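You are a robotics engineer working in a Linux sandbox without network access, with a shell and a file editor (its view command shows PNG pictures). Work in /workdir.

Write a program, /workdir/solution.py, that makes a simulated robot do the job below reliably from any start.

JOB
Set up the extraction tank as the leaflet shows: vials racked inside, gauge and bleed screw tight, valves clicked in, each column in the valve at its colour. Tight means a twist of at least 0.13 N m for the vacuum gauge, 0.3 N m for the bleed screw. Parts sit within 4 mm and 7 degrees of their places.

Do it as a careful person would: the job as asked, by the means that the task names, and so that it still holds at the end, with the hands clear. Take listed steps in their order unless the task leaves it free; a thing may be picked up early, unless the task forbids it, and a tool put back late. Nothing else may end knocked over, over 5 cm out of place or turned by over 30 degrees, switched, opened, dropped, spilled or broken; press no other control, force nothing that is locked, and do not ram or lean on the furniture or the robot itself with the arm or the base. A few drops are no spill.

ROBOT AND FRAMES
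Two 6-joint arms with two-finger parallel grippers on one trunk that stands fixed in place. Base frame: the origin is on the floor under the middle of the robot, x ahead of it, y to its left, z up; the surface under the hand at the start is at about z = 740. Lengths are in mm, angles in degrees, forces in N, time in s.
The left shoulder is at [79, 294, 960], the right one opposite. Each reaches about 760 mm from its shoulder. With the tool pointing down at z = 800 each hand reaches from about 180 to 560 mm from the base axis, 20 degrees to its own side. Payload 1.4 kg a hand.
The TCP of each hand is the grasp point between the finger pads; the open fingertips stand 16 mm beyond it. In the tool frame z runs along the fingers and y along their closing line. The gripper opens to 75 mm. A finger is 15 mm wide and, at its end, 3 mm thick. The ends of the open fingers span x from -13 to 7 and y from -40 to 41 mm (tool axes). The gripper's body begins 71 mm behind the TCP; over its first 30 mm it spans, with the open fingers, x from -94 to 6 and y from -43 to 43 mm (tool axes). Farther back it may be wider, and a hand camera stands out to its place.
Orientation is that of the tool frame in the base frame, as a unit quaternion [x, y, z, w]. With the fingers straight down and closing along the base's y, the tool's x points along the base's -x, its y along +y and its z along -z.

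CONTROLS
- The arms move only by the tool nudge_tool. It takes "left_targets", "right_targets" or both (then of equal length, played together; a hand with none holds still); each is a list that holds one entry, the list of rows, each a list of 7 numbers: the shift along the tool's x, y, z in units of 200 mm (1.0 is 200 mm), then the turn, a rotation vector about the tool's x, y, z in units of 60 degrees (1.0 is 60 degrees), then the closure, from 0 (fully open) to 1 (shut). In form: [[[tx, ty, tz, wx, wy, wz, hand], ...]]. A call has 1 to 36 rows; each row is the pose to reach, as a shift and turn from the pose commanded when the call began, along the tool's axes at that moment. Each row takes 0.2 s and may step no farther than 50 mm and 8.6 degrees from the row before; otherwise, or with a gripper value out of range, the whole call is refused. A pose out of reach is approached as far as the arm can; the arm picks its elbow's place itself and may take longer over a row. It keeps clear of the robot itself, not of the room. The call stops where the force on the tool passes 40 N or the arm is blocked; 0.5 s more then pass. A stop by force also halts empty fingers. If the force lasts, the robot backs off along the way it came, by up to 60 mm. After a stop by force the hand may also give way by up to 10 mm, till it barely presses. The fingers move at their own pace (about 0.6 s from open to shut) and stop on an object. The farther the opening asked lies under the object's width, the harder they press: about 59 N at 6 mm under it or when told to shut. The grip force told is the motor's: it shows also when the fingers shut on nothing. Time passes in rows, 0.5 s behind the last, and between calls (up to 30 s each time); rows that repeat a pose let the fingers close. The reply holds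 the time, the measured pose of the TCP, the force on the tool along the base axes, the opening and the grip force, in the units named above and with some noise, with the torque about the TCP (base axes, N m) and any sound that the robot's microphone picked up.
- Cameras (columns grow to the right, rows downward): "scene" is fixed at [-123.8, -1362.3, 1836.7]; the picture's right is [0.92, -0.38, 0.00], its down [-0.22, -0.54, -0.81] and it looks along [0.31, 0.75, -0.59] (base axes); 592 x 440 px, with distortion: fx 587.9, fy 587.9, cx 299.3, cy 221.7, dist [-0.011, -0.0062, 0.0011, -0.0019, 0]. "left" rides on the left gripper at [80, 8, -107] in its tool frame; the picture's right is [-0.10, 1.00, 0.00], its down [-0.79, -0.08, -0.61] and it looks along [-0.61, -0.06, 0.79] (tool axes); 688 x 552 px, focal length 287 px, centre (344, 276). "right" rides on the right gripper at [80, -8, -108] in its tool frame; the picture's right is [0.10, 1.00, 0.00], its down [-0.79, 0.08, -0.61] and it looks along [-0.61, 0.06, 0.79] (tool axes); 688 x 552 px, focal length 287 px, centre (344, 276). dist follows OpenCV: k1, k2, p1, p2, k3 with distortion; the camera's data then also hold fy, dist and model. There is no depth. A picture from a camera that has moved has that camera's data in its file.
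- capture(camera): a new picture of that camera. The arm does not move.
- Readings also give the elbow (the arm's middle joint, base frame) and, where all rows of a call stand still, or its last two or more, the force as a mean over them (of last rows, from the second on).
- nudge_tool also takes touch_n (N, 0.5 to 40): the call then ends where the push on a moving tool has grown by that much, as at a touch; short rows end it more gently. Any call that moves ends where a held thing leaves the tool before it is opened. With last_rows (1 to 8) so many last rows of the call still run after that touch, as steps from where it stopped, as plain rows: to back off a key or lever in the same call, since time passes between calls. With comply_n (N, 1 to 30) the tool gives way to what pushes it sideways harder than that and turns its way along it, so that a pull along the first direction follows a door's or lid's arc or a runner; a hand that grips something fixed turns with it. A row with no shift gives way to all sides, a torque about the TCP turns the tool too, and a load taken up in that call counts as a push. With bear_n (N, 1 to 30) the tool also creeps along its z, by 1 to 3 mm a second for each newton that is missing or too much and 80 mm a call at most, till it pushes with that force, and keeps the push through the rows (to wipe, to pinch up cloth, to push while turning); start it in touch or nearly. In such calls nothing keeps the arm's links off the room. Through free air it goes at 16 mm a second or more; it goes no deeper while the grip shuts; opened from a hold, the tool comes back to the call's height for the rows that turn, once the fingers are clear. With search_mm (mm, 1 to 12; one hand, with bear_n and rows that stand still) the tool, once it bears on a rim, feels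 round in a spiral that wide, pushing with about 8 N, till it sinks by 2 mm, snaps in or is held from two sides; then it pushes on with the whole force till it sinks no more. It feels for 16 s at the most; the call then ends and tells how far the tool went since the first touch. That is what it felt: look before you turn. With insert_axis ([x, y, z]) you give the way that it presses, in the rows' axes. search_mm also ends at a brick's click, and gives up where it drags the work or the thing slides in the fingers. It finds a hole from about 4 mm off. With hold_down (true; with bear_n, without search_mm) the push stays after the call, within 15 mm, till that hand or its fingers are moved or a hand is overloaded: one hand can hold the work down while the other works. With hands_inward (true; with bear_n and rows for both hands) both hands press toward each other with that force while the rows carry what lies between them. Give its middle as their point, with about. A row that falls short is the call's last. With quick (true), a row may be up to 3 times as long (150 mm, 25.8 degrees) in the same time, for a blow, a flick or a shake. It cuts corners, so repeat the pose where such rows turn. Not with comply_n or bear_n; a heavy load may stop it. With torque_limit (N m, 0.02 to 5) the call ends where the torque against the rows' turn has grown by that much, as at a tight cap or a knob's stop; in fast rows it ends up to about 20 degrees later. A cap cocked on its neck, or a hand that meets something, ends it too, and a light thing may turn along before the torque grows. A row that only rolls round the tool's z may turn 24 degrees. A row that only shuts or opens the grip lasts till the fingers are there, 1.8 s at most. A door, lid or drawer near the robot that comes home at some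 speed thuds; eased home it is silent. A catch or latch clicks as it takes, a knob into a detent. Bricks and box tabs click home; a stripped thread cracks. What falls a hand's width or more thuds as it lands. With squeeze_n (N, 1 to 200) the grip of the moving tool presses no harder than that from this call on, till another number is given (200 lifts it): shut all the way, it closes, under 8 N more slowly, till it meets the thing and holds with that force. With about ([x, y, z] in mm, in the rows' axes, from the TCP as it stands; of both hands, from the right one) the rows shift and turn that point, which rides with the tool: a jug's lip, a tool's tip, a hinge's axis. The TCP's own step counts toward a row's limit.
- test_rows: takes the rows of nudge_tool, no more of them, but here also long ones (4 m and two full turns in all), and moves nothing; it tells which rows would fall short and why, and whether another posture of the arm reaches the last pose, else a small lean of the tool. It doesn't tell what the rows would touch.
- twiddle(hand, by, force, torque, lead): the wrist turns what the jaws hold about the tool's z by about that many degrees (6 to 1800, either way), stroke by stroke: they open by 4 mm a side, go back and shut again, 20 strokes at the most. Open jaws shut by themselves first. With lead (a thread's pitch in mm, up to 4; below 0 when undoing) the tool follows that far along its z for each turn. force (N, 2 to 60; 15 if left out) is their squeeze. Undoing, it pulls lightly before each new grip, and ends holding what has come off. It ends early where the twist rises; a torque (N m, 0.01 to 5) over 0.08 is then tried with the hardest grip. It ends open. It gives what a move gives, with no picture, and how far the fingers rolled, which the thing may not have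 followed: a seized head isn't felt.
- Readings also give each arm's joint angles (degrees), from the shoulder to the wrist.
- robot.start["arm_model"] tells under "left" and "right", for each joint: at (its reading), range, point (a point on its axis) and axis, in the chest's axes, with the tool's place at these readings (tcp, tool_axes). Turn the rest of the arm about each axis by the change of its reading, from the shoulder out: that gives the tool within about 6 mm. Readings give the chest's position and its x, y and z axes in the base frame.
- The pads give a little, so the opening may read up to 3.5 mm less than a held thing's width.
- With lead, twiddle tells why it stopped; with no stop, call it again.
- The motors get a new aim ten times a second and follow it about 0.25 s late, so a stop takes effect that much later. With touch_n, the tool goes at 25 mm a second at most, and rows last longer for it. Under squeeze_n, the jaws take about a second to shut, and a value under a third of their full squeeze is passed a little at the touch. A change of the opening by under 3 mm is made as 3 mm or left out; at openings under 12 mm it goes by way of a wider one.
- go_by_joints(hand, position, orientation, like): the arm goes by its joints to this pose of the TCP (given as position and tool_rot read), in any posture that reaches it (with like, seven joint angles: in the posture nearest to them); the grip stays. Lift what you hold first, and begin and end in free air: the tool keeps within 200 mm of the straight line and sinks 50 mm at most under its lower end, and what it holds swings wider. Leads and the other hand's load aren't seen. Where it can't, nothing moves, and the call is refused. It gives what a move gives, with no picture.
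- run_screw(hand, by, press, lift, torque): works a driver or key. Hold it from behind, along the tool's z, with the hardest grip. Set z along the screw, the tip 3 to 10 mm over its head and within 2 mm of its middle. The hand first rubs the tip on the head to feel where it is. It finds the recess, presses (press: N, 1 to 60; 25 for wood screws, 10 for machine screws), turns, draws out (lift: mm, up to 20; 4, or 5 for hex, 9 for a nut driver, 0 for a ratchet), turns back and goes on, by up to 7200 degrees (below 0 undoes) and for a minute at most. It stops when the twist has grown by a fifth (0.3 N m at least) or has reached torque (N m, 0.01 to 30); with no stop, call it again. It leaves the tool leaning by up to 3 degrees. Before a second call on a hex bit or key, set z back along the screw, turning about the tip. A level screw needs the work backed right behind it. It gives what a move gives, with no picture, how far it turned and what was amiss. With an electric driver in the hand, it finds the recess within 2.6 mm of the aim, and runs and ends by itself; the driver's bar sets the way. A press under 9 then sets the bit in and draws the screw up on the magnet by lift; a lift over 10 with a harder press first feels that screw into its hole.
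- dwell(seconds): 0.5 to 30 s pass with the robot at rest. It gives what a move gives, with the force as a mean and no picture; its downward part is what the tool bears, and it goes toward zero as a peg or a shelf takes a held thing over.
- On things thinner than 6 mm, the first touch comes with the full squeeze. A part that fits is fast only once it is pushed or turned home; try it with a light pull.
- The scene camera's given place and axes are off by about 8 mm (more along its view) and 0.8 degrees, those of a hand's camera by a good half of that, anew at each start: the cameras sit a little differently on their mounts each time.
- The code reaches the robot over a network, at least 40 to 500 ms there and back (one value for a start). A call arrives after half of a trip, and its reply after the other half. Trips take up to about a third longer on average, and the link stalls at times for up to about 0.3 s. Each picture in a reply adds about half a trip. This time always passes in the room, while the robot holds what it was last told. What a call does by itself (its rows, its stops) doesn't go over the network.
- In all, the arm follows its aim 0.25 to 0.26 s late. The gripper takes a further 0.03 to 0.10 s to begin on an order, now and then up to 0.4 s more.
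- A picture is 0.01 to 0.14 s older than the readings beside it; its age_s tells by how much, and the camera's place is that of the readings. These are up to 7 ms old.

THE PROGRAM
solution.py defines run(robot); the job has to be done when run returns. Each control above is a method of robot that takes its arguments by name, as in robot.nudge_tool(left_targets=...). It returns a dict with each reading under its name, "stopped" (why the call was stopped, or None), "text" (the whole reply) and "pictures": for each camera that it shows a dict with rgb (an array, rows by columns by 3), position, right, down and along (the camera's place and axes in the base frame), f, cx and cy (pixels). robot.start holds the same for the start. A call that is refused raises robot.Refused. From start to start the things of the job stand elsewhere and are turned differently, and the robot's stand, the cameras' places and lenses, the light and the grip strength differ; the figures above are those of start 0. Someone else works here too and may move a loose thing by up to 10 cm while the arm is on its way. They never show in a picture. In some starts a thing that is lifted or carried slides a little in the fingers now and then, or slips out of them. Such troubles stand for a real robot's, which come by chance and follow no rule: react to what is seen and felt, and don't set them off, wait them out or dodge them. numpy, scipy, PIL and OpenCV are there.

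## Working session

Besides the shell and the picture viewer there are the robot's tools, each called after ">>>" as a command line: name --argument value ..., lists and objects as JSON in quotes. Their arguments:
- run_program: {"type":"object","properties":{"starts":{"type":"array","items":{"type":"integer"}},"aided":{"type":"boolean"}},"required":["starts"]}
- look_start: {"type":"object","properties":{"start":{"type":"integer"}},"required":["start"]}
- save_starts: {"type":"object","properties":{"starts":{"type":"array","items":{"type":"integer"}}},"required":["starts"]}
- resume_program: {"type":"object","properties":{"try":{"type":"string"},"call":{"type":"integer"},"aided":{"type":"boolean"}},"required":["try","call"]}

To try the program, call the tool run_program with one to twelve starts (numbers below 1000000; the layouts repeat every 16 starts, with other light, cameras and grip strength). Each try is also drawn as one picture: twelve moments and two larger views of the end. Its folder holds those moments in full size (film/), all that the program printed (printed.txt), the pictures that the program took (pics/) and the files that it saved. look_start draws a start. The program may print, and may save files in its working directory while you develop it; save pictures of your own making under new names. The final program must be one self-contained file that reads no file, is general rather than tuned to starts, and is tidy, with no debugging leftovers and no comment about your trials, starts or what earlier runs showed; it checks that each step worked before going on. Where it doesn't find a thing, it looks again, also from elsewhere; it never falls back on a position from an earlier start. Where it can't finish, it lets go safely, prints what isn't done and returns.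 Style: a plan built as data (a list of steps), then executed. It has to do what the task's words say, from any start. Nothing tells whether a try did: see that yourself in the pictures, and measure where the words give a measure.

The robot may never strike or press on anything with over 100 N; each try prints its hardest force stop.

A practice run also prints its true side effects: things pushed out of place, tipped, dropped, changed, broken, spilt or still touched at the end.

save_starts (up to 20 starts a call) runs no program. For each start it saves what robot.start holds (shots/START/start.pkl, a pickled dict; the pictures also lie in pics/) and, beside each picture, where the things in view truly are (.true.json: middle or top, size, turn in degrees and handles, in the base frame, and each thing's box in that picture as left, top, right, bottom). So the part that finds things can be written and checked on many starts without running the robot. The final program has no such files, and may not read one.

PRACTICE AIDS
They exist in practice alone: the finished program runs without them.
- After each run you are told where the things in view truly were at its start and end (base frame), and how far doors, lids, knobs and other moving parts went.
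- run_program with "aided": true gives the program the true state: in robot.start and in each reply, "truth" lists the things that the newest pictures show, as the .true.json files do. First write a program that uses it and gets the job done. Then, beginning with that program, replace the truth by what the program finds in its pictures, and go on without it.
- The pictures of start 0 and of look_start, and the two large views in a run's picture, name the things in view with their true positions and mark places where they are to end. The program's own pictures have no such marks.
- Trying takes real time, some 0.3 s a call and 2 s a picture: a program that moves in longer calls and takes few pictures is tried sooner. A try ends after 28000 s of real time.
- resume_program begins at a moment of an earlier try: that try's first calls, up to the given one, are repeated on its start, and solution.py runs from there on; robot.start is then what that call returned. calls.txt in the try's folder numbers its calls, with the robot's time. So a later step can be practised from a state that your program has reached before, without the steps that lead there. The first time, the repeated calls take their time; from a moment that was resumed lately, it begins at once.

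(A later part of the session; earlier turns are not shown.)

```bash
cd /workdir; sed -n 300,570p src/h_hands.py; cat src/i_job.py
```

```text
        planner, options = Planner(self.belief, thing, -1.0), []
        for (now, then), grip in product(zip(planner.source, planner.at(seat)), grips(thing.kind)):
            if tilt_of(grip.frame) < 46 and np.isfinite(then.best(grip).cost + now.best(grip).cost):
                cost = grip.cost + now.best(grip).cost + 3 * thing.failed.count((now.hand.name, id(grip)))
                options.append((cost - merit(now.hand, now.best(grip)), now.hand, grip))
        if not options:
            raise Trouble("no hand gets at the %s from above" % thing.name)
        return min(options, key=lambda option: option[0])[1:]

    def click(self, hand, thing, grip, seat):
        """Takes hold of a thing that rests in its seat and presses it home; says whether it was there to be taken."""
        snaps, stance = self.body.snaps, self.grasp(hand, thing, grip)
        if stance is None:
            return False
        closing, axis = hand.pose()[:3, 1], hand.source.frame[:3, 2]
        lean = cross(unit(axis - (axis @ closing) * closing), UP)
        if norm(lean) > np.radians(4.5):
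            self.arms.follow(hand, self.arms.straight(hand, twisted(hand.pose(), np.r_[0, 0, 0, 0.8 * lean], thing.pose()[:3, 3]), 4), slop=0)
        self.press(hand, PUSHES + (42,) * (len(thing.failed) > 0))
        self.release(hand, seat, stance.opening)
        thing.fast = self.body.snaps > snaps
        self.confirm(hand, thing)
        if not thing.fast:
            raise Trouble("the %s hasn't clicked in" % thing.name)
        return True

    def choose(self, thing, seat, keep_off, aside):
        """The hand, the grip and the seat of a thing's next transfer; small things that hem it in are moved first."""
        for _ in range(3):
            for tight in (0, -2.5):
                plan = Planner(self.belief, thing, tight).plan(seat, keep_off, aside)
                if plan:
                    return plan[1:]
            near = [other for other in self.belief.known() if not other.big and other is not thing and other.parent is None]
            for other in sorted(near, key=lambda other: norm(other.middle() - thing.middle()))[:3]:
                plan = Planner(self.belief, other).plan(None, lambda places: np.linalg.norm(places - thing.middle()[:2], axis=1) < 130, True)
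                if plan and norm(other.middle() - thing.middle()) < thing.shape.radius + 90:
                    self.transfer(plan[1], other, *plan[2:])
                    break
            else:
                break
        raise Trouble("no hand can bring the %s to its place" % thing.name)

    def move(self, thing, seat, keep_off=nowhere, aside=False):
        """Takes a thing one move nearer to a seat, or with aside to a stop; says whether that has gone as planned."""
        if self.body.clock > PATIENCE:
            raise Trouble("time has run out")
        clicking = not aside and seat.lock == "snap" and is_seated(thing, seat)
        if clicking:
            hand, grip = self.upright_grip(thing, seat, lambda hand, stance: min(hand.chain.strength(hand.solve(stance.frame)), 42) / 4)
        else:
            hand, grip, seat = self.choose(thing, seat, keep_off, aside)
        try:
            return (self.click if clicking else self.transfer)(hand, thing, grip, seat)
        except Trouble as trouble:
            print("Trying again, since %s." % trouble)
            thing.failed.append((hand.name, id(grip)))
            self.recover()
            return False

    def bring(self, thing, seat):
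        """Sees to it that a thing is in a seat."""
        thing.goal = seat
        for _ in range(10):
            self.eyes.review(thing)
            if thing.parent is seat.host and not thing.fast and not is_in(thing, seat):
                self.eyes.relocate(thing)
            if thing.fast or is_seated(thing, seat) and seat.lock != "snap":
                return
            self.move(thing, seat)
        raise Trouble("the %s couldn't be brought to its place" % thing.name)

    def put_aside(self, thing, keep_off, seat):
        """Gets a thing out of a zone, to where it is handy for a seat; says whether that has worked."""
        try:
            for _ in range(3):
                self.eyes.review(thing)
                if not keep_off(thing.middle()[None, :2])[0] or self.move(thing, seat, keep_off, True):
                    return True
        except Trouble as trouble:
            print("Leaving the %s where it is, since %s." % (thing.name, trouble))
            self.recover()
        return False

    # ------------------------------------------------------------ after a mishap

    def recover(self):
        """Leaves both hands empty, with what they held put down safely."""
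        for hand in self.belief.hands.values():
            if hand.held is not None:
                self.arms.relax(hand)
                try:
                    if hand.holds():
                        self.set_down(hand)
                except Trouble as trouble:
                    print("Letting go, since %s." % trouble)
            if hand.held is not None:
                self.abandon(hand)

    def set_down(self, hand):
        """Puts what a hand holds in the handiest free place; a thing that is fast stays where it is."""
        thing, stop = hand.held, hand.source
        if thing.fast:
            return self.release(hand, thing.goal, hand.opening + 14)
        self.arms.rise(hand, 30)
        self.eyes.look(hand)
        if not thing.big:
            planner, grip = Planner(self.belief, thing), Grip(inverse(thing.local), hand.opening, 0)
            side, best = list(self.belief.hands.values()).index(hand), np.inf
            for extra, seat in planner.stops(nowhere, (90, 75, 105, 60, 120, 40, 20)):
                stances = planner.at(seat)[side]
                if extra + stances.bound(grip) < best and extra + stances.best(grip).cost < best:
                    best, stop = extra + stances.best(grip).cost, seat
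        self.release(hand, stop, self.insert(hand, stop))
        self.confirm(hand, thing)

    def abandon(self, hand):
        """Lowers what a hand still holds onto whatever is under it and lets go; the thing has to be found anew."""
        thing, room = hand.held, Room(self.belief, hand, alone=True)
        if hand.holds():
            self.arms.rise(hand, -next((mm for mm in range(0, 300, 3) if room.distance(
                apply(shifted(thing.pose(), -mm * UP), thing.shape.cloud)) < 0), 0))
        hand.held = None
        self.belief.lose(thing)
        self.let_go(hand, min(hand.gripped + 16, FULL_OPENING), 40)

    # ------------------------------------------------------------ screwing

    def sweep(self, hand, thing, T, opening):
        """The widest range of turns about an upright thing that a hand has from a frame, as its two ends in degrees."""
        room, ends = Room(self.belief, hand, [thing], alone=True), [0, 0]
        for k, step in enumerate((-5, 5)):
            while abs(ends[k]) < 220 and ends[1] - ends[0] < 300:
                S = turned(T, thing.middle(), ends[k] + step)
                q = hand.solve(S)
                if q is None or hand.leeway(q) < 5 or min(room.clearance(S, opening), room.arm_room(q, opening)) < 1:
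                    break
                ends[k] += step
        return ends

    def swing(self, hand, T, centre, start, end, newtons=0.0, pace=7.0, **options):
        """Turns a hand from one angle to another about the upright through a point; says whether it got there."""
        path = [hand.solve(turned(T, centre, angle)) for angle in np.linspace(start, end, int(abs(end - start) / pace) + 2)[1:]]
        if any(q is None for q in path):
            raise Trouble("the %s hand can't turn that far" % hand.name)
        return self.arms.follow(hand, path, [downward(newtons)] * len(path), slop=0 if newtons else 5, **options)

    def catches(self, hand, seat):
        """Whether the thread of a held thing has taken: a little turn then meets some drag."""
        thing, T, drags = hand.held, hand.pose(), []
        beside, above, _ = offset_from(thing, seat)
        if beside > 5 or above > seat.slack + 2:
            return False
        centre = thing.middle()
        angles = np.linspace(0, max(self.sweep(hand, thing, T, hand.opening)[0], -48), 5)
        for start, end in zip(angles, angles[1:]):
            self.swing(hand, T, centre, start, end, 5, 4)
            drags.append(hand.drive.torque[2])
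        self.arms.check_hold(hand)
        return angles[-1] > -20 or np.mean(drags[1:]) > THREADS[thing.kind].drag

    def screw_down(self, thing, seat, torque):
        """Turns a thing stroke by stroke, till two strokes in a row have run up against a torque."""
        def merit(hand, stance):
            low, high = self.sweep(hand, thing, *stance[1:])
            return min(high - low, 220) / 50 - 10 * (high - low < 40) - abs(tilt_of(stance.frame) - 15) / 10

        hand, grip = self.upright_grip(thing, seat, merit)
        stance = self.straddle(hand, thing, grip)
        if stance is None:
            raise Trouble("the %s doesn't stay in its place" % thing.name)
        centre, height = thing.middle(), np.clip(offset_from(thing, seat)[1], 0, seat.slack)
        low, high = self.sweep(hand, thing, shifted(stance.frame, -height * UP), stance.opening)
        angle = turns = stops = 0
        try:
            while stops < 2 and turns < seat.slack / LEAD + 2:
                T = shifted(stance.frame, -min(LEAD * turns + 1, height + 1) * UP)
                start = min(high, angle + 70) if stops else high
                self.swing(hand, T, centre, angle, start)
                if not self.shut(hand, grip, THREADS[thing.kind].squeeze):
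                    raise Trouble("the fingers have missed the %s" % thing.name)
                self.bear(hand, 0, 8)
                free = self.swing(hand, T, centre, start, low, 8, 3 if stops else 7, torque_limit=torque)
                stops = 0 if free and hand.drive.torque[2] < torque else stops + 1
                halfway = (low + start) / 2
                angle = halfway + np.degrees(angle_about(UP, turned(T, centre, halfway)[:3, 1], hand.pose()[:3, 1]))
                turns += max(start - angle, 20) / 360
                self.arms.relax(hand)
                self.arms.open(hand, stance.opening)
        finally:
            self.let_go(hand, stance.opening, 45)
            thing.local = shifted(thing.local, -min(LEAD * turns, height) * UP)
            self.belief.loosen(thing, spread([0.3, 0.3, 3], 0.3), thing.middle())
        return hand

    def tighten(self, thing, seat):
        """Screws a thing tight, and looks whether it has come all the way down."""
        for share in (1, 1.2, 1.4):
            self.eyes.relocate(thing, self.screw_down(thing, seat, share * THREADS[thing.kind].torque))
            if thing.parent is not seat.host:
                break
            if offset_from(thing, seat)[1] < 2.2:
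                return
        raise Trouble("the %s doesn't get tight" % thing.name)

    # ------------------------------------------------------------ the tank

    def wall_grip(self, hand, T, pitch):
        """The tool's frame that pinches the end wall on a hand's side, for a frame of the tank."""
        left = T[:3, 0] * np.sign(T[1, 0])
        return tool(T[:3, 3] + hand.side * 126.5 * left + 83 * UP, heading(left) - 90, pitch) @ frame([8, 0, -7])

    def wall_pitches(self, *frames):
        """The hands that reach their end walls at some frames of the tank, each with the least pitch that it needs."""
        pitches = {}
        for hand, pitch in product(self.belief.hands.values(), range(65, 10, -5)):
            postures = [hand.solve(shifted(self.wall_grip(hand, T, pitch), z * UP)) for T in frames for z in (0, 45)]
            if all(q is not None and hand.leeway(q) > 5 for q in postures):
                pitches[hand] = pitch
        return pitches

    def draw(self, tank, goal):
        """Slides the tank over the bench with both hands; a hand that alone reaches it pushes it lengthwise toward the other."""
        pitches = self.wall_pitches(tank.pose(), goal)
        hands = list(pitches)
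        if not hands:
            raise Trouble("the tank is out of reach")
        if len(hands) == 1:
            goal = tank.pose() @ frame([-50 * hands[0].side * np.sign(tank.pose()[1, 0]), 0, 0])
        for hand in self.belief.hands.values():
            self.arms.park(hand)
        for hand in hands:
            self.hover(hand, self.wall_grip(hand, tank.pose(), pitches[hand]), 45, 26)
            if not self.confirm(hand, tank):
                return
        for hand in hands:
            for z in (26, 0):
                self.arms.follow(hand, self.arms.straight(hand, shifted(self.wall_grip(hand, tank.pose(), pitches[hand]), z * UP), 8))
        for hand in hands:
            self.arms.open(hand, 0, squeeze_n=FULL_SQUEEZE)
        pull = 14.0
        for _ in range(4 * all(2 < hand.opening < 11 for hand in hands)):
            start, before = tank.pose(), [hand.pose() for hand in hands]
            if norm((goal - start)[:2, 3]) < 5:
                break
            shares = np.linspace(0, 1, int(gap(start, goal)[0] / 5) + 3)[1:]
            paths = {hand.name: [hand.solve(blend(start, goal, s) @ inverse(start) @ T) for s in shares] for hand, T in zip(hands, before)}
            if any(q is None for path in paths.values() for q in path):
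                break
            wrench = np.r_[pull / len(hands) * unit((goal - start)[:3, 3]), 0, 0, 0]
            self.body.follow(paths, {name: [wrench] * len(shares) for name in paths}, slop=0)
            self.arms.sync()
            old, new = (np.array([apply(T, PADS) for T in frames]) for frames in (before, [hand.pose() for hand in hands]))
            moved = np.r_[(new - old).mean(0) * [1, 1, 0], angle_about(UP, old[-1] - old[0], new[-1] - new[0]) * UP]
            tank.local = twisted(tank.local, moved, old.mean(0))
            self.belief.loosen(tank, resting_doubt(tank, 2.5), tank.middle())
            pull += 3
        self.body.follow({hand.name: [hand.q] * 2 for hand in hands}, slop=0)
        for hand in hands:
            self.arms.open(hand, 26)
        for hand in hands:
            self.arms.rise(hand, 45)
        for hand in hands:
            self.confirm(hand, tank)

# ---------------------------------------------------------------- the job

HANDY = 400                                       # where the tank is best worked on, ahead of the robot
NEAREST = 222                                     # any nearer, and the robot's body hinders the hands at the rack or the lid


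class Job:
    """The steps of the leaflet. Each one looks at what is done already, so it can be run again."""

    def __init__(self, robot):
        self.body = Body(robot)
        self.belief = Belief(self.body, robot.start["pictures"])
        self.arms = Arms(self.body, self.belief)
        self.eyes = Eyes(self.body, self.belief, self.arms)
        self.hands = Hands(self.body, self.belief, self.arms, self.eyes)
        self.parts = self.eyes.parts
        self.tank, self.rack, self.lid = (self.parts[kind][0] for kind in ("tank", "rack", "lid"))

    def survey(self):
        if self.belief.edge is None:
            self.eyes.survey()
        for thing in (self.tank, self.rack):
            self.eyes.review(thing)

    def berth(self, thing, wanted, sliding, stuck):
        """The frame nearest to a wanted x that a long thing can take, and the small parts that are in its way."""
        start, others = thing.pose(), [other for other in self.belief.known() if other.parent is None and other is not thing]
        outline = Shape(brick(thing.shape.half[0], thing.shape.half[1], (-10, 200), "black"))
        clouds = [apply(other.pose(), other.shape.cloud) for other in others]
        fixed = np.array([other.big or other in stuck for other in others])
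        R = spin(90 * np.sign(start[1, 0]))
        best = abs(start[0, 3] - wanted) - 8, start, []
        for aside in range(-40, 41, 5):
            for x in np.linspace(wanted, start[0, 3], int(abs(start[0, 3] - wanted) / 3) + 1):
                if abs(x - wanted) > best[0]:
                    break
                goal = frame([x, start[1, 3] + aside, BENCH], R)
                way = [inverse(blend(start, goal, s)) for s in (np.linspace(0.3, 1, 4) if sliding else [1])]
                touched = np.array([min(outline.distance(apply(T, cloud)).min() for T in way) for cloud in clouds]) < 6 + 2 * sliding
                if not (touched & fixed).any():
                    cost = abs(x - wanted) + 0.15 * abs(aside) + 15 * touched.sum()
                    if cost < best[0]:
                        best = cost, goal, [other for other, hit in zip(others, touched) if hit]
                    break
        return best[1:]

    def lane(self, places):
        return np.abs(places[:, 1] - self.tank.middle()[1]) < 200

    def draw_tank(self, farthest):
        """Makes room in front of the tank and slides it toward the robot; the foremost part gives way only for a farthest x."""
        self.eyes.review(self.tank)
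        row = [thing for thing in (self.rack, self.lid) if thing.parent is None and thing.middle()[0] < self.tank.middle()[0]]
        row = sorted(row, key=lambda thing: thing.middle()[0]) + [self.tank]
        gaps = [a.shape.half[1] + b.shape.half[1] + 10 for a, b in zip(row, row[1:])]
        wanted = np.clip(row[0].middle()[0] + sum(gaps) if gaps else HANDY, HANDY, farthest)
        if self.tank.pose()[0, 3] < wanted + 20:
            return
        stuck = []
        for k, thing in enumerate(row):
            for _ in range(7):
                self.eyes.review(thing)
                now, front = thing.pose()[0, 3], self.belief.edge + 0.55 * thing.shape.half[1]
                goal, in_the_way = self.berth(thing, max(min(now, wanted - sum(gaps[k:])), front, NEAREST), thing is self.tank, stuck)
                if abs(now - goal[0, 3]) < 10:
                    break
                if in_the_way:
                    stuck += [other for other in in_the_way
                              if not (self.lane(other.middle()[None])[0] and self.hands.put_aside(other, self.lane, self.port(0)))]
                elif thing is self.tank:
                    self.hands.draw(thing, goal)
                else:
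                    self.hands.move(thing, Seat(None, goal, 8))

    def in_tank(self, thing, height, depth, slack):
        """Sees to it that the rack or the lid is in the tank, whichever way round it lies now."""
        self.eyes.review(thing)
        flipped = thing.pose()[:3, 0] @ self.tank.pose()[:3, 0] < 0
        self.hands.bring(thing, Seat(self.tank, frame([0, 0, height], spin(180 * flipped)), depth, slack))

    def from_left(self, k):
        """The number of the port that is the kth from the robot's left."""
        return k if self.lid.pose()[1, 0] < 0 else len(SLOTS) - 1 - k

    def port(self, k):
        return Seat(self.lid, frame([SLOTS[self.from_left(k)], 0, 15.6]), 10, 8.8, "snap")

    def bring_one(self, kind, seat):
        """Sees to it that one of several like things is in a seat, taking the handiest that can be got."""
        def bother(thing):
            if thing.lost:
                return np.inf
            if thing.fast or thing.parent is seat.host:
                return 0
            return thing.middle()[0] + 300 * (thing.pose()[2, 2] < 0.9) + 100 * len(thing.failed)

        free = [thing for thing in self.parts[kind] if thing.goal is None or gap(thing.goal.frame, seat.frame)[0] < 1]
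        for thing in free:
            thing.goal = None
        *first, last = sorted(free, key=bother)[:2]
        for thing in first:
            try:
                return self.hands.bring(thing, seat)
            except Trouble as trouble:
                if thing.parent is seat.host:
                    raise
                print("Taking another %s, since %s." % (kind, trouble))
                thing.goal = None
                self.hands.recover()
        self.hands.bring(last, seat)

    def set_rack(self):
        self.in_tank(self.rack, 13.5, 80, 5.5)

    def rack_vial(self, k):
        self.bring_one("vial", Seat(self.rack, frame([SLOTS[k], 0, 5]), 46.7, 4))

    def set_lid(self):
        self.in_tank(self.lid, 88.5, 6, 3.3)

    def screw_on(self, kind, x, slack):
        thing, seat = self.parts[kind][0], Seat(self.lid, frame([x, 0, 26]), 11, slack, "thread")
        self.set_lid()
        self.hands.bring(thing, seat)
        self.hands.tighten(thing, seat)

    def click_valve(self, k):
        self.set_lid()
        self.bring_one("valve", self.port(k))

    def set_column(self, k):
        """The row is filled from its far end, so that no column is carried over another or hidden by it."""
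        self.set_lid()
        k = self.from_left(len(SLOTS) - 1 - k)
        self.hands.bring(self.parts[COLOURS[k]][0], Seat(self.lid, frame([SLOTS[k], 0, 38.6]), 9, 4.5))

    def inspect(self, *kinds):
        """Looks the tank over from several sides, and puts right what isn't in its place."""
        for _ in range(3):
            place = apply(self.tank.pose(), 100 * UP)
            views = self.eyes.circle(self.eyes.nearest_hand(place), self.tank, place)
            sights = self.eyes.sights(views)
            amiss = [thing for kind in kinds for thing in self.parts[kind]
                     if not (is_seated(thing, thing.goal) and is_shown(thing, sights)) or self.eyes.slide(views, thing)]
            for thing in amiss:
                self.eyes.relocate(thing)
            amiss = [thing for thing in amiss if not is_seated(thing, thing.goal)]
            if not amiss:
                return
            for thing in amiss:
                self.hands.bring(thing, thing.goal)
        raise Trouble("the %s doesn't stay in its place" % amiss[0].name)

    def stand_clear(self):
        self.hands.recover()
        for hand in self.belief.hands.values():
            self.arms.park(hand)


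PLAN = [
    ("finding the parts", Job.survey),
    ("drawing the tank within reach", Job.draw_tank, 470),
    ("the rack in the tank", Job.set_rack),
    ("drawing the tank nearer", Job.draw_tank, HANDY),
    *[("vial %d in the rack" % (k + 1), Job.rack_vial, k) for k in range(5)],
    ("checking the vials", Job.inspect, "rack", "vial"),
    ("the lid on the tank", Job.set_lid),
    ("the vacuum gauge screwed tight", Job.screw_on, "gauge", -STUD, 7),
    ("the bleed screw screwed tight", Job.screw_on, "screw", STUD, 11),
    *[("valve %d clicked in" % (k + 1), Job.click_valve, k) for k in range(5)],
    *[("column %d in its valve" % (k + 1), Job.set_column, k) for k in range(5)],
    ("checking the lid and the columns", Job.inspect, "lid", *COLOURS),
]


def perform(job, words, action, *arguments):
    """Runs a step, up to three times, whatever goes wrong in it; says whether it has worked."""
    for _ in range(3):
        try:
            job.hands.recover()
            action(job, *arguments)
            return True
        except Exception as trouble:
            print("Trouble with %s: %s." % (words, trouble))
    return False


def run(robot):
    job = Job(robot)
    done = next((k for k, step in enumerate(PLAN) if not perform(job, *step)), len(PLAN))
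    perform(job, "standing clear", Job.stand_clear)
    if done < len(PLAN):
        print("Not done: %s." % "; ".join(step[0] for step in PLAN[done:]))
    else:
        print("The tank is set up.")
```

```bash
cd /workdir; sed -n 1,235p src/c_sight.py; ls -la /tmp/lag.pkl /tmp/w | head -40
```

```text
# ---------------------------------------------------------------- what is believed

class Thing:
    """A part, or a camera: its frame within its parent, which is a hand, another thing or nothing."""

    def __init__(self, kind, slot):
        self.kind, self.slot = kind, slot
        self.name = kind + " column" * (kind in COLOURS)
        self.shape = SHAPES.get(kind)
        self.local, self.parent = None, None
        self.big = self.shape is not None and self.shape.radius > 60
        self.lost = self.shape is not None
        self.misses = 0                           # how many pictures in a row have failed to show it
        self.sunk_to = 0.0                        # the height up to which it is in a holder
        self.failed = []                          # the hands and grips that have not worked on it
        self.goal = None                          # the seat that it is bound for
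        self.fast = False                         # whether a catch or a thread holds it there

    def pose(self):
        return self.local if self.parent is None else self.parent.pose() @ self.local

    def middle(self):
        return apply(self.pose(), self.shape.centre)

    def root(self):
        return self if self.parent is None else self.parent.root()

    def twists(self):
        """How the frame moves (at the base's origin) with each uncertain number."""
        J, R = np.zeros((6, UNKNOWNS)), np.eye(3)
        if self.parent is not None:
            J, R = self.parent.twists(), self.parent.pose()[:3, :3]
        J[:, self.slot] = carried(-self.pose()[:3, 3]) @ np.kron(np.eye(2), R)
        return J

    def correct(self, step):
        self.local = twisted(self.local, step, self.local[:3, 3])


# A place within a host (None: the bench). It is entered from depth mm above; a thing less than slack mm over it is in.
# Its lock is what makes a thing fast there, if anything does: "snap" or "thread".
Seat = namedtuple("Seat", "host frame depth slack lock", defaults=(4.0, None))


def seat_frame(seat):
    return seat.frame if seat.host is None else seat.host.pose() @ seat.frame


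def offset_from(thing, seat):
    """How far a thing is beside and above its seat, and by how many degrees it leans.

    A long thing is measured at its worse end, a round one at its foot or where it passes the seat's mouth."""
    T, S = thing.pose(), seat_frame(seat)
    sunk = np.clip(S[2, 3] + seat.depth - T[2, 3], 0, seat.depth)
    points = np.outer([-1, 1], [thing.shape.half[0], 0, 0]) if thing.big else [sunk * UP]
    errors = apply(T, points) - apply(S, points)
    return np.linalg.norm(errors[:, :2], axis=1).max(), errors[:, 2].max(), np.degrees(np.arccos(np.clip(T[:3, 2] @ S[:3, 2], -1, 1)))


def is_in(thing, seat):
    beside, above, lean = offset_from(thing, seat)
    if seat.host is None:
        return beside < 18 and above < 8 and lean < 30
    return beside < 3.5 + (2 if thing.big else seat.depth / 30) and -5 < above < seat.slack and lean < 12


class Hand:
    """The true tool frame of an arm. Its errors: 6 joint offsets, 6 of play, 2 of sag and 5 of the shoulder's place."""

    def __init__(self, drive, slot):
        self.drive, self.name, self.chain, self.slot = drive, drive.name, drive.chain, slot
        self.side = 1 if self.name == "left" else -1
        self.errors = np.r_[np.zeros(12), SAG, np.zeros(5)]
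        self.q, self.opening = drive.q, drive.opening
        self.parent = self.camera = self.held = self.gripped = self.source = self.grey = None
        self.kind, self.lost = "hand", False
        self.cache = (None, None)

    @property
    def shape(self):
        return gripper(round(self.opening), self.side, True)

    def holds(self):
        return self.held is not None and self.opening > 0.65 * self.gripped

    def effects(self, q):
        torques = self.chain.weight_torques(q)
        return np.c_[np.eye(6), np.eye(6), torques * [0, 1, 1, 0, 0, 0], torques * [0, 0, 0, 1, 1, 1]]

    def base(self):
        return twisted(np.eye(4), np.r_[self.errors[14:], 0], self.chain.points[0])

    def forward(self, q):
        """The true tool frame and joint axes for a reading."""
        T, points, axes = self.chain.forward(q + self.effects(q) @ self.errors[:14])
        base = self.base()
        return base @ T, apply(base, points), axes @ base[:3, :3].T

    def solve(self, T, exact=True):
        """The reading at which the tool truly has a frame; None if it is out of reach."""
        true = self.chain.solve(inverse(self.base()) @ T)
        if true is None:
            return None
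        q = true - self.errors[:6]
        if exact:
            q = true - self.effects(q) @ self.errors[:14]
        return q if self.leeway(q) > 0 else None

    def leeway(self, q):
        """How many degrees the tightest joint has left, as it is read and as it truly stands."""
        offsets = self.errors[:6]
        return np.degrees(min((q + np.minimum(offsets, 0) - self.chain.low - STAY_OFF).min(),
                              (self.chain.high - STAY_OFF * [1, 1, 0, 1, 1, 1] - q - np.maximum(offsets, 0)).min()))

    def trunk_room(self, q, opening=40):
        """How far the hand keeps from the robot's body, both truly and as the robot reckons."""
        corners = gripper(round(opening), self.side).extremes
        return TRUNK.distance(np.vstack([apply(T, corners) for T in (self.forward(q)[0], self.chain.forward(q)[0])])).min()

    def state(self):
        key = self.q.tobytes() + self.errors.tobytes()
        if key != self.cache[0]:
            self.cache = key, self.forward(self.q)
        return self.cache[1]

    def pose(self):
        return self.state()[0]

    def root(self):
        return self

    def twists(self):
        _, points, axes = self.state()
        J = np.zeros((6, UNKNOWNS))
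        J[:, self.slot] = np.c_[np.vstack([np.cross(points, axes).T, axes.T]) @ self.effects(self.q),
                                carried(-points[0])[:, :5]]
        return J

    def correct(self, step):
        self.errors = self.errors + step


ARM_ERRORS = 19
UNKNOWNS = 2 * ARM_ERRORS + 6 * 26
COARSE = 4                                        # pixels to one of a rendering
SHADOW = 0.68                                     # how bright the bench is right beside a small thing
PLAY = np.radians([0.07, 0.06, 0.08, 0.12, 0.1, 0.1])
STAY_OFF = np.radians([2, 2, 10, 1.5, 20, 1.5])    # from the joints' ends and from singular postures
SAG = np.radians([0.03, 0.45])                    # per N m, of the big and of the small joints


def carried(offset):
    """Takes a twist to a point that lies at an offset from its own."""
    M = np.eye(6)
    M[:3, 3:] = np.cross(offset, np.eye(3))
    return M


def twisted(T, twist, centre):
    R = turn(twist[3:])
    return frame(centre + twist[:3] + R @ (T[:3, 3] - centre), R @ T[:3, :3])


def turned(T, centre, degrees):
    """A frame turned about the upright through a point."""
    return twisted(T, np.r_[0, 0, 0, np.radians(degrees) * UP], centre)


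def spread(mm, degrees):
    """Covariance of a twist from its standard deviations along and about each axis."""
    return np.diag(np.r_[np.broadcast_to(mm, 3), np.radians(np.broadcast_to(degrees, 3))] ** 2)


class Belief:
    """A Kalman filter over the arms' errors, the cameras' mounts and the poses of all parts."""

    def __init__(self, body, pictures):
        self.cov = np.zeros((UNKNOWNS, UNKNOWNS))
        self.hands = {name: Hand(drive, slice(ARM_ERRORS * k, ARM_ERRORS * (k + 1)))
                      for k, (name, drive) in enumerate(body.drives.items())}
        self.things = []
        self.area = None                          # the corners of the part of the bench that the job takes up
        self.edge = None                          # the x from which on the bench is sure to bear
        for name, hand in self.hands.items():
            picture = pictures[name]
            axes = Rotation.from_matrix(np.c_[picture["right"], picture["down"], picture["along"]]).as_matrix()
            hand.camera = self.add("camera")
            hand.camera.local, hand.camera.parent = inverse(hand.drive.told) @ frame(picture["position"], axes), hand
        self.forget_arms()

    def add(self, kind):
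        first = 2 * ARM_ERRORS + 6 * len(self.things)
        self.things.append(Thing(kind, slice(first, first + 6)))
        return self.things[-1]

    def known(self):
        return [thing for thing in self.things if thing.shape and not thing.root().lost]

    def lose(self, thing):
        thing.local, thing.parent, thing.lost = thing.pose(), None, True

    def forget(self, thing):
        thing.local, thing.parent, thing.lost = None, None, True
        self.reset(thing, 0.0)

    def other(self, hand):
        return self.hands["right" if hand.name == "left" else "left"]

    def reset(self, block, cov):
        self.cov[block.slot, :] = self.cov[:, block.slot] = 0
        self.cov[block.slot, block.slot] = cov

    def forget_arms(self):
        for hand in self.hands.values():
            self.reset(hand, np.diag(np.r_[np.radians([0.8, 0.8, 0.8, 2.8, 1.6, 2.2]), PLAY, 0.6 * SAG,
                                           13, 4, 4, np.radians([0.4, 0.8])] ** 2))
            self.reset(hand.camera, spread([6, 5, 7], 0.6))

    def put(self, thing, T, cov, parent=None, pivot=None):
        """Sets a pose anew; cov is about the pivot and along the parent's axes."""
        thing.local, thing.parent, thing.lost = T if parent is None else inverse(parent.pose()) @ T, parent, False
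        thing.misses = 0
        self.reset(thing, 0.0)
        self.loosen(thing, cov, thing.middle() if pivot is None else pivot)

    def loosen(self, thing, cov, pivot):
        R = np.eye(3) if thing.parent is None else thing.parent.pose()[:3, :3]
        M = carried((thing.pose()[:3, 3] - pivot) @ R)
        self.cov[thing.slot, thing.slot] += M @ cov @ M.T

    def advance(self, readings):
        """Takes new joint readings and openings; the play fades with the way gone."""
        for name, (q, opening) in readings.items():
            hand = self.hands[name]
-rw-r--r--  1 agent agent 6560993 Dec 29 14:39 /tmp/lag.pkl

/tmp/w:
total 23396
drwxr-xr-x 14 agent agent    4096 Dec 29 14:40 .
drwxrwxrwt  7 root  root     4096 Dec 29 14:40 ..
drwxr-xr-x  2 agent agent    4096 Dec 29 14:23 021_start106
-rw-r--r--  1 agent agent 2731697 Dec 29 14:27 021_start106.pkl
drwxr-xr-x  2 agent agent    4096 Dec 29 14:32 021_start127
-rw-r--r--  1 agent agent 2423147 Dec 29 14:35 021_start127.pkl
drwxr-xr-x  2 agent agent    4096 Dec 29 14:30 021_start49
-rw-r--r--  1 agent agent 2275580 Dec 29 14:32 021_start49.pkl
drwxr-xr-x  2 agent agent    4096 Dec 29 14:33 021_start59
-rw-r--r--  1 agent agent 2311865 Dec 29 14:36 021_start59.pkl
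drwxr-xr-x  2 agent agent    4096 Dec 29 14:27 021_start76
-rw-r--r--  1 agent agent 2262032 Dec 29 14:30 021_start76.pkl
drwxr-xr-x  2 agent agent    4096 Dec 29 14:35 021_start77
-rw-r--r--  1 agent agent 2047296 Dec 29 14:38 021_start77.pkl
drwxr-xr-x  2 agent agent    4096 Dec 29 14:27 021_start86
-rw-r--r--  1 agent agent 2371058 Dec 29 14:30 021_start86.pkl
drwxr-xr-x  2 agent agent    4096 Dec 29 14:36 021_start98
-rw-r--r--  1 agent agent 2304046 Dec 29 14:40 021_start98.pkl
drwxr-xr-x  2 agent agent    4096 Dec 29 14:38 023_start143
drwxr-xr-x  2 agent agent    4096 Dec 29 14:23 023_start80
-rw-r--r--  1 agent agent 2600747 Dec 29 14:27 023_start80.pkl
drwxr-xr-x  2 agent agent    4096 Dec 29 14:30 023_start89
-rw-r--r--  1 agent agent 2556642 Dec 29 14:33 023_start89.pkl
drwxr-xr-x  2 agent agent    4096 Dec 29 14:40 023_start92
```

```bash
cd /workdir; cat dev/head.py; cat dev/dry.py; cat dev/build.sh; grep -n "\.lag\|unsettle\|anchor\|\.way\b" src/*.py dev/*.py | grep -v "^dev/lag" | cut -c1-200
```

```text
# ======== development only
import pickle, time, sys, traceback, re
np.set_printoptions(precision=1,suppress=True,linewidth=190)
LOG=open('log.txt','w'); REC=[None]; LOOKS=[]; TRUTH=[]; STATES=[]
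def say(*a): print('%4d %5.0f'%(len(REC[0].calls),REC[0].clock) if REC[0] else '',*a,file=LOG,flush=True)
class Recorder:
    """keeps every call and reply, so that a run can be replayed offline"""
    def __init__(s,robot): s.r=robot; s.start=robot.start; s.Refused=robot.Refused; s.calls=[]; s.npic=0; s.clock=0; REC[0]=s
    def __getattr__(s,name):
        def call(**k):
            if s.clock>min(LIMIT,T0[0]+STEP_LIMIT): raise Overtime()
            try: r=getattr(s.r,name)(**k)
            except s.r.Refused as e: s.calls.append((name,k,str(e))); say('REFUSED',name,e); raise
            small=r
            if r.get('pictures'): small={**r,'pictures':{n:{**p,'rgb':s.npic} for n,p in r['pictures'].items()}}
            s.calls.append((name,k,small)); s.npic+=name=='capture'; s.clock=r.get('clock',s.clock)
            if r.get('truth'): TRUTH[:]=r['truth']
            if name not in('capture','test_rows'):
                t=' | '.join(l for l in r['text'].split('\n') if l.strip() and not l.startswith(('stops so','hardest')) and ('reach' in l or not re.match(r'(clock|left|right|chest)[ _:]',l)))
                if t or r['stopped']: say('     <%s>'%name,r['stopped'] or '',t[:400])
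            return r
        return call
    def save(s):
        pickle.dump((dict(s.start),s.calls),open('calls.pkl','wb')); pickle.dump(LOOKS,open('looks.pkl','wb')); pickle.dump(STATES,open('states.pkl','wb'))
def dump(belief):
    return dict(things=[(t.kind,None if t.local is None else t.pose(),t.sunk_to,t.lost) for t in belief.things if t.shape],area=belief.area,
                hands={n:(h.errors,h.camera.local) for n,h in belief.hands.items()})
def state(job):
    B=job.belief; idx=lambda t:None if t is None else t.name if isinstance(t,Hand) else B.things.index(t)
    return dict(call=len(REC[0].calls),things=[(t.kind,t.local,idx(t.parent),t.lost,t.sunk_to,t.fast,t.goal and tuple(t.goal._replace(host=idx(t.goal.host)))) for t in B.things],area=B.area,edge=B.edge,cov=B.cov.astype(np.float32),
                hands={n:dict(errors=h.errors,grey=h.grey,held=idx(h.held),gripped=h.gripped,drive={k:np.copy(v) for k,v in vars(h.drive).items() if k not in('chain','name')}) for n,h in B.hands.items()})
def restore(job,S):
    B=job.belief; get=lambda i:None if i is None else B.hands[i] if isinstance(i,str) else B.things[i]
    for t,(k,local,parent,lost,sunk,fast,goal) in zip(B.things,S['things']): t.local,t.parent,t.lost,t.sunk_to,t.fast,t.goal=local,get(parent),lost,sunk,fast,goal and Seat(get(goal[0]),*goal[1:])
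    B.area,B.cov=S['area'],S['cov'].astype(float); B.edge=S.get('edge',B.area[0,0])
    for n,h in B.hands.items():
        d=S['hands'][n]; h.errors,h.grey,h.held,h.gripped=d['errors'],d['grey'],get(d['held']),d['gripped']
        for k,v in d['drive'].items(): setattr(h.drive,k,v if v.ndim else v.item())
        h.q,h.opening=h.drive.q,h.drive.opening
def true(name):
    return [(t['centre'],t['yaw'],t['tilt']) for t in TRUTH if name in t['name']]
def which(robot):
    S={0:-123.8,1:343.5,2:180.3,3:-171.7,4:141.2,5:171.1,6:-85.6,7:166.2,8:221.7,9:230.7,10:51.,11:19.2,12:-40.2,13:57.6,14:71.9,15:260.1}
    return min(S,key=lambda k:abs(S[k]-robot.start['pictures']['scene']['position'][0]))
def trace(cls,name,after=None,before=None):
    if not hasattr(cls,name): return
    f=getattr(cls,name)
    def g(self,*a,**k):
        b=before(self,*a,**k) if before else None
        r=f(self,*a,**k)
        if after:
            t=after(self,r,b,*a,**k)
            if t: say(*t)
        return r
    setattr(cls,name,g)
def rel(t,seat):
    return t.pose()[:3,3]-seat_frame(seat)[:3,3], 'lean %.1f'%offset_from(t,seat)[2]
def posed(T): return '(%d %d %d y%.0f p%.0f)'%(*T[:3,3],heading(T[:3,1])-90,np.degrees(np.arctan2(T[:3,2]@cross(T[:3,1],UP),-T[2,2])))
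def alpha(g): return np.degrees(np.arctan2(g.frame[0,2],-g.frame[2,2]))
def _look(s,r,b,hand,*a,**k):
    LOOKS.append(dict(call=len(REC[0].calls),eye=hand.camera.pose(),things=[(t.kind,t.pose(),r.get(t)) for t in s.belief.known()]))
    held=[h.held for h in s.belief.hands.values() if h.held]
    o=['  look',hand.name[0],' '.join('%s%.2f'%(t.kind[:3],v) for t,v in r.items() if v<.6 or t in held)]
    if held and b is not None: o+=['shift',held[0].local[:3,3]-b[:3,3],'%.1fdeg'%gap(held[0].local,b)[1]]
    return o
trace(Eyes,'look',_look,lambda s,hand,*a,**k:next((h.held.local for h in s.belief.hands.values() if h.held),None))
trace(Eyes,'side_look',lambda s,r,b,h,p:['  side look',b,'->',off(h),'lean %.1f'%offset_from(h.held,SEAT[0])[2]],lambda s,h,p:off(h))
trace(Eyes,'relocate',lambda s,r,b,t,*a,**k:['  RELOCATED' if t.lost or b is None or norm(b-t.middle())>4 else '  stays',t.kind,b,'->',t.middle(),'axis',t.pose()[:3,2],'LOST'*bool(t.lost),t.parent and t.parent.kind],lambda s,t,*a,**k:(say('  relocate',t.kind),None if t.local is None else t.middle())[1])
trace(Eyes,'slide',lambda s,r,b,v,t:r and ['  SLID',t.kind,len(v),r[1]])
trace(Eyes,'bears_out',lambda s,r,b,t,v:['  found' if r else '  PHANTOM',t.kind,t.middle()])
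trace(Eyes,'comb',None,lambda s,t,*a:say('  COMB',t.kind))
_shown=is_shown
def is_shown(t,sights,*a):
    r=_shown(t,sights,*a)
    if not r: say('  not shown',t.kind,t.middle(),[round(sh[t],2) for sh in sights if t in sh])
    return r
trace(Planner,'plan',lambda s,r,b,seat,*a,**k:[' plan',s.thing.kind,s.thing.middle(),'axis',s.thing.pose()[:3,2]]+([r[1].name,'a%.0f w%.0f'%(alpha(r[2]),r[2].width),apply(r[2].frame,PADS),'cost %.1f'%r[0],'' if r[3] is seat else 'STOP %s %s'%(seat_frame(r[3])[:3,3],r[3].host and r[3].host.kind)] if r else ['NO PLAN'])+['TIGHT'*(s.tight<0),'%.1fs'%(time.process_time()-b)],lambda *a,**k:time.process_time())
trace(Hands,'upright_grip',lambda s,r,b,t,*a:[' upright',t.kind,r[0].name,'a%.0f'%alpha(r[1]),apply(r[1].frame,PADS)])
trace(Hands,'straddle',lambda s,r,b,h,t,g,*a,**k:['  straddle',posed(r.frame),'err',(h.pose()-r.frame)[:3,3],'open %.0f'%r.opening] if r else ['  MOVED',t.kind])
trace(Hands,'grasp',lambda s,r,b,h,t,g,*a,**k:r and ['  grasp %.1f/%.1f'%(h.opening,g.width)])
trace(Hands,'carry',lambda s,r,b,h,seat,*a,**k:['  carry',posed(h.pose()),'open %.1f'%h.opening,*rel(h.held,seat)])
SEAT=[None]
trace(Hands,'carry',None,lambda s,h,seat:SEAT.__setitem__(0,seat))
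trace(Hands,'grasp',lambda s,r,b,h,t,g:r and t.kind=='valve' and t.goal and abs(h.source.frame[2,2])>.9 and ['  axis before',h.source.frame[:3,2]*57])
trace(Hands,'click',None,lambda s,h,t,g,seat:SEAT.__setitem__(0,seat))
def off(h):
    T=seat_frame(SEAT[0]); return h.held.pose()[:3,3]-T[:3,3]
trace(Hands,'lower',lambda s,r,b,h,g,*a,**k:['   lower',b,'->',off(h),'F',h.drive.force],lambda s,h,g,*a,**k:off(h))
trace(Hands,'bear',lambda s,r,b,h,f0,f1:f1 and h.held and ['    push %.0f'%f1,off(h),'F',h.drive.force,'lean %.1f'%offset_from(h.held,SEAT[0])[2]])
trace(Hands,'swing',lambda s,r,b,h,T,c,a0,a1,n=0,*a,**k:n and ['   swing %.0f..%.0f'%(a0,a1),r,'at %.0f'%np.degrees(angle_about(UP,T[:3,1],h.pose()[:3,1])),'ft %.2f'%h.drive.torque[2],'err',(h.pose()-turned(T,c,a1))[:3,3],'o %.1f'%h.opening])
trace(Eyes,'front_edge',lambda s,r,b,v:['  bench at %.0f, parts from %.0f'%(r,s.belief.area[0,0])])
trace(Hands,'has_entered',lambda s,r,b,h,seat,*a,**k:['  entered' if r else '  NOT ENTERED',*rel(h.held,seat),'fast'*bool(h.held.fast)])
trace(Hands,'transfer',lambda s,r,b,h,t,g,seat:[' put' if r else ' NOT PUT',t.kind,*rel(t,seat)])
trace(Hands,'tighten',lambda s,r,b,t,seat:[' tightened',t.kind,*rel(t,seat)])
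trace(Hands,'abandon',None,lambda s,h:say('  ABANDON',h.held.kind))
trace(Hands,'draw',lambda s,r,b,t,g,*a,**k:[' drawn',b,'->',t.pose()[:3,3],'goal',g[:3,3],'yaw %.1f'%heading(t.pose()[:3,0])],lambda s,t,*a,**k:t.pose()[:3,3])
trace(Eyes,'check_ends',lambda s,r,b,v,t:b@t.pose()[:3,2]<0 and ['  FLIPPED',t.kind,t.middle()],lambda s,v,t:t.pose()[:3,2])
trace(Eyes,'has_come_along',lambda s,r,b,*a:r and ['  CAME ALONG'])
trace(Hands,'sink',lambda s,r,b,h,*a:['   sink',b,'->',off(h),'F',h.drive.force],lambda s,h,*a:off(h))
LIMIT=3400; STEP_LIMIT=750; T0=[0]
class Overtime(BaseException): pass
def execute(robot,plan,S=None):
    robot=Recorder(robot); job=Job(robot); failed=0
    if S: restore(job,S)
    try:
        for step in plan:
            say('STEP',step[0]); T0[0]=max(T0[0],robot.clock); STATES.append((step[0],state(job)))
            if not perform(job,*step):
                STATES.append(('failed',state(job))); print('FAILED',step[0]); failed+=1
                break
            if step[1] is Job.survey: pickle.dump(dump(job.belief),open('survey.pkl','wb')); say('lost',[t.kind for t in job.belief.things if t.lost])
            robot.save()
        perform(job,'clear',Job.stand_clear)
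        for t in job.belief.known():
            if t.parent is not None: say('final',t.kind,t.local[:3,3],t.local[:3,2]*57)
    except (Exception,Overtime): say(traceback.format_exc()); print(traceback.format_exc()[-300:])
    finally: robot.save(); _print('clock %.0f pics %d cpu %.0f'%(robot.clock,robot.npic,time.process_time()))
def run(robot): execute(robot,PLAN)
_print=print
def print(*a,**k):
    if 'file' not in k: say('PRINT',*a)
    if 'file' not in k and sys.exc_info()[0] not in(None,Trouble,Overtime): say('BUG',traceback.format_exc())
    _print(*a,**k)
"""dry run of the plan on a saved world: ideal arms, no pictures. args: S or S:seed (a loose thing is moved now and then)"""
import sys,pickle,glob,os
src=''.join(open(f).read() for f in sorted(glob.glob('/workdir/src/*.py')))
open('/tmp/all.py','w').write(src); os.chdir('/tmp'); exec(compile(src,'/tmp/all.py','exec'))
WIDTH=[0]
def follow(self,paths,wrenches=None,slop=0,**o):
    for n,p in paths.items():
        d=self.drives[n]; d.q=d.aim=d.motors=np.array(p[-1]); d.opening=WIDTH[0] if d.closure>=1 else 75*(1-d.closure)
        d.torque=np.array([0,0,.2+(TURNS.pop() if 'torque_limit' in o and TURNS else 'torque_limit' in o)])
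        assert d.q.shape==(6,)
    return True
TURNS=[]
Body.follow=follow
Body.send=lambda s,aims,**o:follow(s,aims)
Body.take=lambda s,r:r
Eyes.look=lambda s,h,*a,**k:{}
Eyes.snap=lambda s,h:None
Eyes.has_come_along=lambda *a:False
Eyes.slide=lambda *a:None
Eyes.absorb=lambda s,v,*a,**k:{t:1 for t in s.belief.known()}
_g=Hands.shut
def shut(s,h,t,g,*a,**k): WIDTH[0]=g.width; return _g(s,h,t,g,*a,**k)
Hands.shut=shut
_p=Hands.press
def press(s,h,pushes): _p(s,h,pushes); s.body.snaps+=len(pushes)>1
Hands.press=press
_d=Hands.draw
def draw(s,*a,**k): WIDTH[0]=7; return _d(s,*a,**k)
Hands.draw=draw
_t=Hands.screw_down
def screw_down(s,t,seat,tq): TURNS[:]=[0,0]; h=_t(s,t,seat,tq); t.local=seat.frame; return h
Hands.screw_down=screw_down
EDGE=[0]
def scatter(B,t,rnd,far=100):
    "someone moves a loose thing"
    T=t.pose(); others=[o for o in B.known() if o is not t]
    for _ in range(200):
        a=rnd.uniform(0,6.3); d=rnd.uniform(40,far)*np.array([np.cos(a),np.sin(a),0]); N=turned(T,t.middle(),rnd.uniform(-1,1)*(15 if t.big else 180)); N=shifted(N,d)
        if t.sunk_to>BENCH+5 and not t.big: return
        c=apply(N,t.shape.cloud)
        if c[:,0].min()>EDGE[0]+10 and c[:,0].max()<720 and all(o.shape.distance(apply(inverse(o.pose()),c)).min()>6 for o in others): t.local=N; say('SCATTER',t.kind,t.middle()); return
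def survey(self):
    B=self.belief; W=pickle.load(open(f'/workdir/dev/world{S}.pkl','rb'))
    for t,(k,T,sunk,lost) in zip(B.things[2:],W['things']):
        if not lost: B.put(t,T,spread(1,1)); t.sunk_to=sunk
    for n,(e,c) in W['hands'].items(): B.hands[n].errors=e
    EDGE[0]=self.parts['tank'][0].local[0,3]-335
    if SEED:
        rnd=np.random.default_rng(SEED*100+S)
        for t in B.known():
            if t.kind in('valve','gauge','screw',*COLOURS) and rnd.random()<.5: scatter(B,t,rnd)
        for h in B.hands.values(): h.errors[:6]=np.radians(rnd.normal(size=6)*[.7,.7,.7,2.2,1.3,1.8])
    if os.environ.get('FLIP'):
        k=os.environ['FLIP']; t=self.parts[k][0]; t.local=t.local@frame([0,0,2*t.shape.centre[2]],np.diag([1.,-1,-1]))
    if os.environ.get('NOM'):
        for h in B.hands.values(): h.errors[14]+=float(os.environ['NOM'])
    B.area=area_of(B.known()); B.edge={1:297,5:303,7:305,11:302,15:304,0:239,6:241,9:243,10:252}.get(S,B.area[0,0]); B.area[0,0]=max(B.area[0,0],B.edge)
Eyes.survey=survey
exec(compile(open('/workdir/dev/head.py').read(),'/workdir/dev/head.py','exec'))
class Fake:
    Refused=KeyError
    def __init__(s,st): s.start=st
    def __getattr__(s,n): return lambda **k:dict(text='',stopped=None)
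for A in sys.argv[1:]:
    S,SEED=map(int,(A+':0').split(':')[:2])
    LOG=open(f'/tmp/dry{A}.txt','w'); _print('==',A,flush=True); execute(Fake(pickle.load(open(f'/workdir/shots/{S}/start.pkl','rb'))),PLAN[:13] if os.environ.get('FLIP') else PLAN)
#!/bin/bash
cd /workdir; cat src/*.py "$@" > solution.py; python -c "import ast;ast.parse(open('solution.py').read())"; wc -l solution.py
src/a_motion.py:176:        self.lag = np.stack([np.zeros(6), DEAD_BAND], 1)          # per joint: bias and half dead band
src/a_motion.py:177:        self.lag_cov = np.array([np.diag([0.01 ** 2, (0.4 * w) ** 2]) for w in DEAD_BAND])
src/a_motion.py:178:        self.anchor()
src/a_motion.py:197:    def anchor(self):
src/a_motion.py:200:        self.way = np.zeros(6)
src/a_motion.py:201:        self.lag[:, 0] = 0
src/a_motion.py:202:        self.unsettle(0.015)
src/a_motion.py:204:    def unsettle(self, radians):
src/a_motion.py:205:        self.lag_cov[:, 0, 0] += radians ** 2
src/a_motion.py:209:        out, way, mark = [], self.way.copy(), self.q.copy()
src/a_motion.py:214:            aim = q + self.lag[:, 0] + self.lag[:, 1] * way
src/a_motion.py:224:            P = self.lag_cov[j] + np.diag([(0.0012 + 0.012 * min(travel, 1.0)) ** 2, 0.0003 ** 2])
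src/a_motion.py:225:            h = np.array([1.0, self.way[j]])
src/a_motion.py:227:            self.lag[j] += gain * (self.aim[j] - self.q[j] - h @ self.lag[j])
src/a_motion.py:228:            self.lag[j, 1] = np.clip(self.lag[j, 1], 0.2 * DEAD_BAND[j], 2.5 * DEAD_BAND[j])
src/a_motion.py:229:            self.lag_cov[j] = P - np.outer(gain, h @ P)
src/a_motion.py:287:                    drive.anchor()
src/a_motion.py:289:                    drive.unsettle(0.01)
src/a_motion.py:301:            aims[name], drive.way = drive.aims(path, (wrenches or {}).get(name))
src/c_sight.py:254:        anchors = [thing.twists() for thing in self.known() if thing.parent is None][:1]
src/c_sight.py:255:        H = carried(point) @ (hand.camera.twists() - sum(anchors))
dev/again.py:10:    return ['      move',h.name[0],T[:3,3],'miss',h.pose()[:3,3]-T[:3,3],'dq',np.degrees(h.q-path[-1]),'aim-q',np.degrees(d.aim-h.q),'band',np.degrees(d.lag[:,1])]
dev/exp8.py:18:                    arms.follow(h,path); e=h.pose()[:3,3]-P[:3,3]; out.append((mode,rep,e,np.degrees(h.q-goal))); say(mode,rep,e,np.degrees(h.q-goal),np.degrees(d.lag[:,1]))
dev/exp_head.py:33:        PICS.append(dict(tag=tag,hand=n,pic=r['pictures'][n],q=d.q.copy(),opening=d.opening,truth=r.get('truth'),qs={k:v.q.copy() for k,v in s.b.drives.items()},way=d.way.copy()))
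dev/whole.py:12:        EV.append(dict(n=n,k0=k0,k1=len(REC[0].calls),path=np.array(p),wrench=bool(wrenches),slop=slop,done=done,stop=s.stop,before=pre[n][0],aim0=pre[n][1],aim=d.aim.copy(),way=d.way.
```

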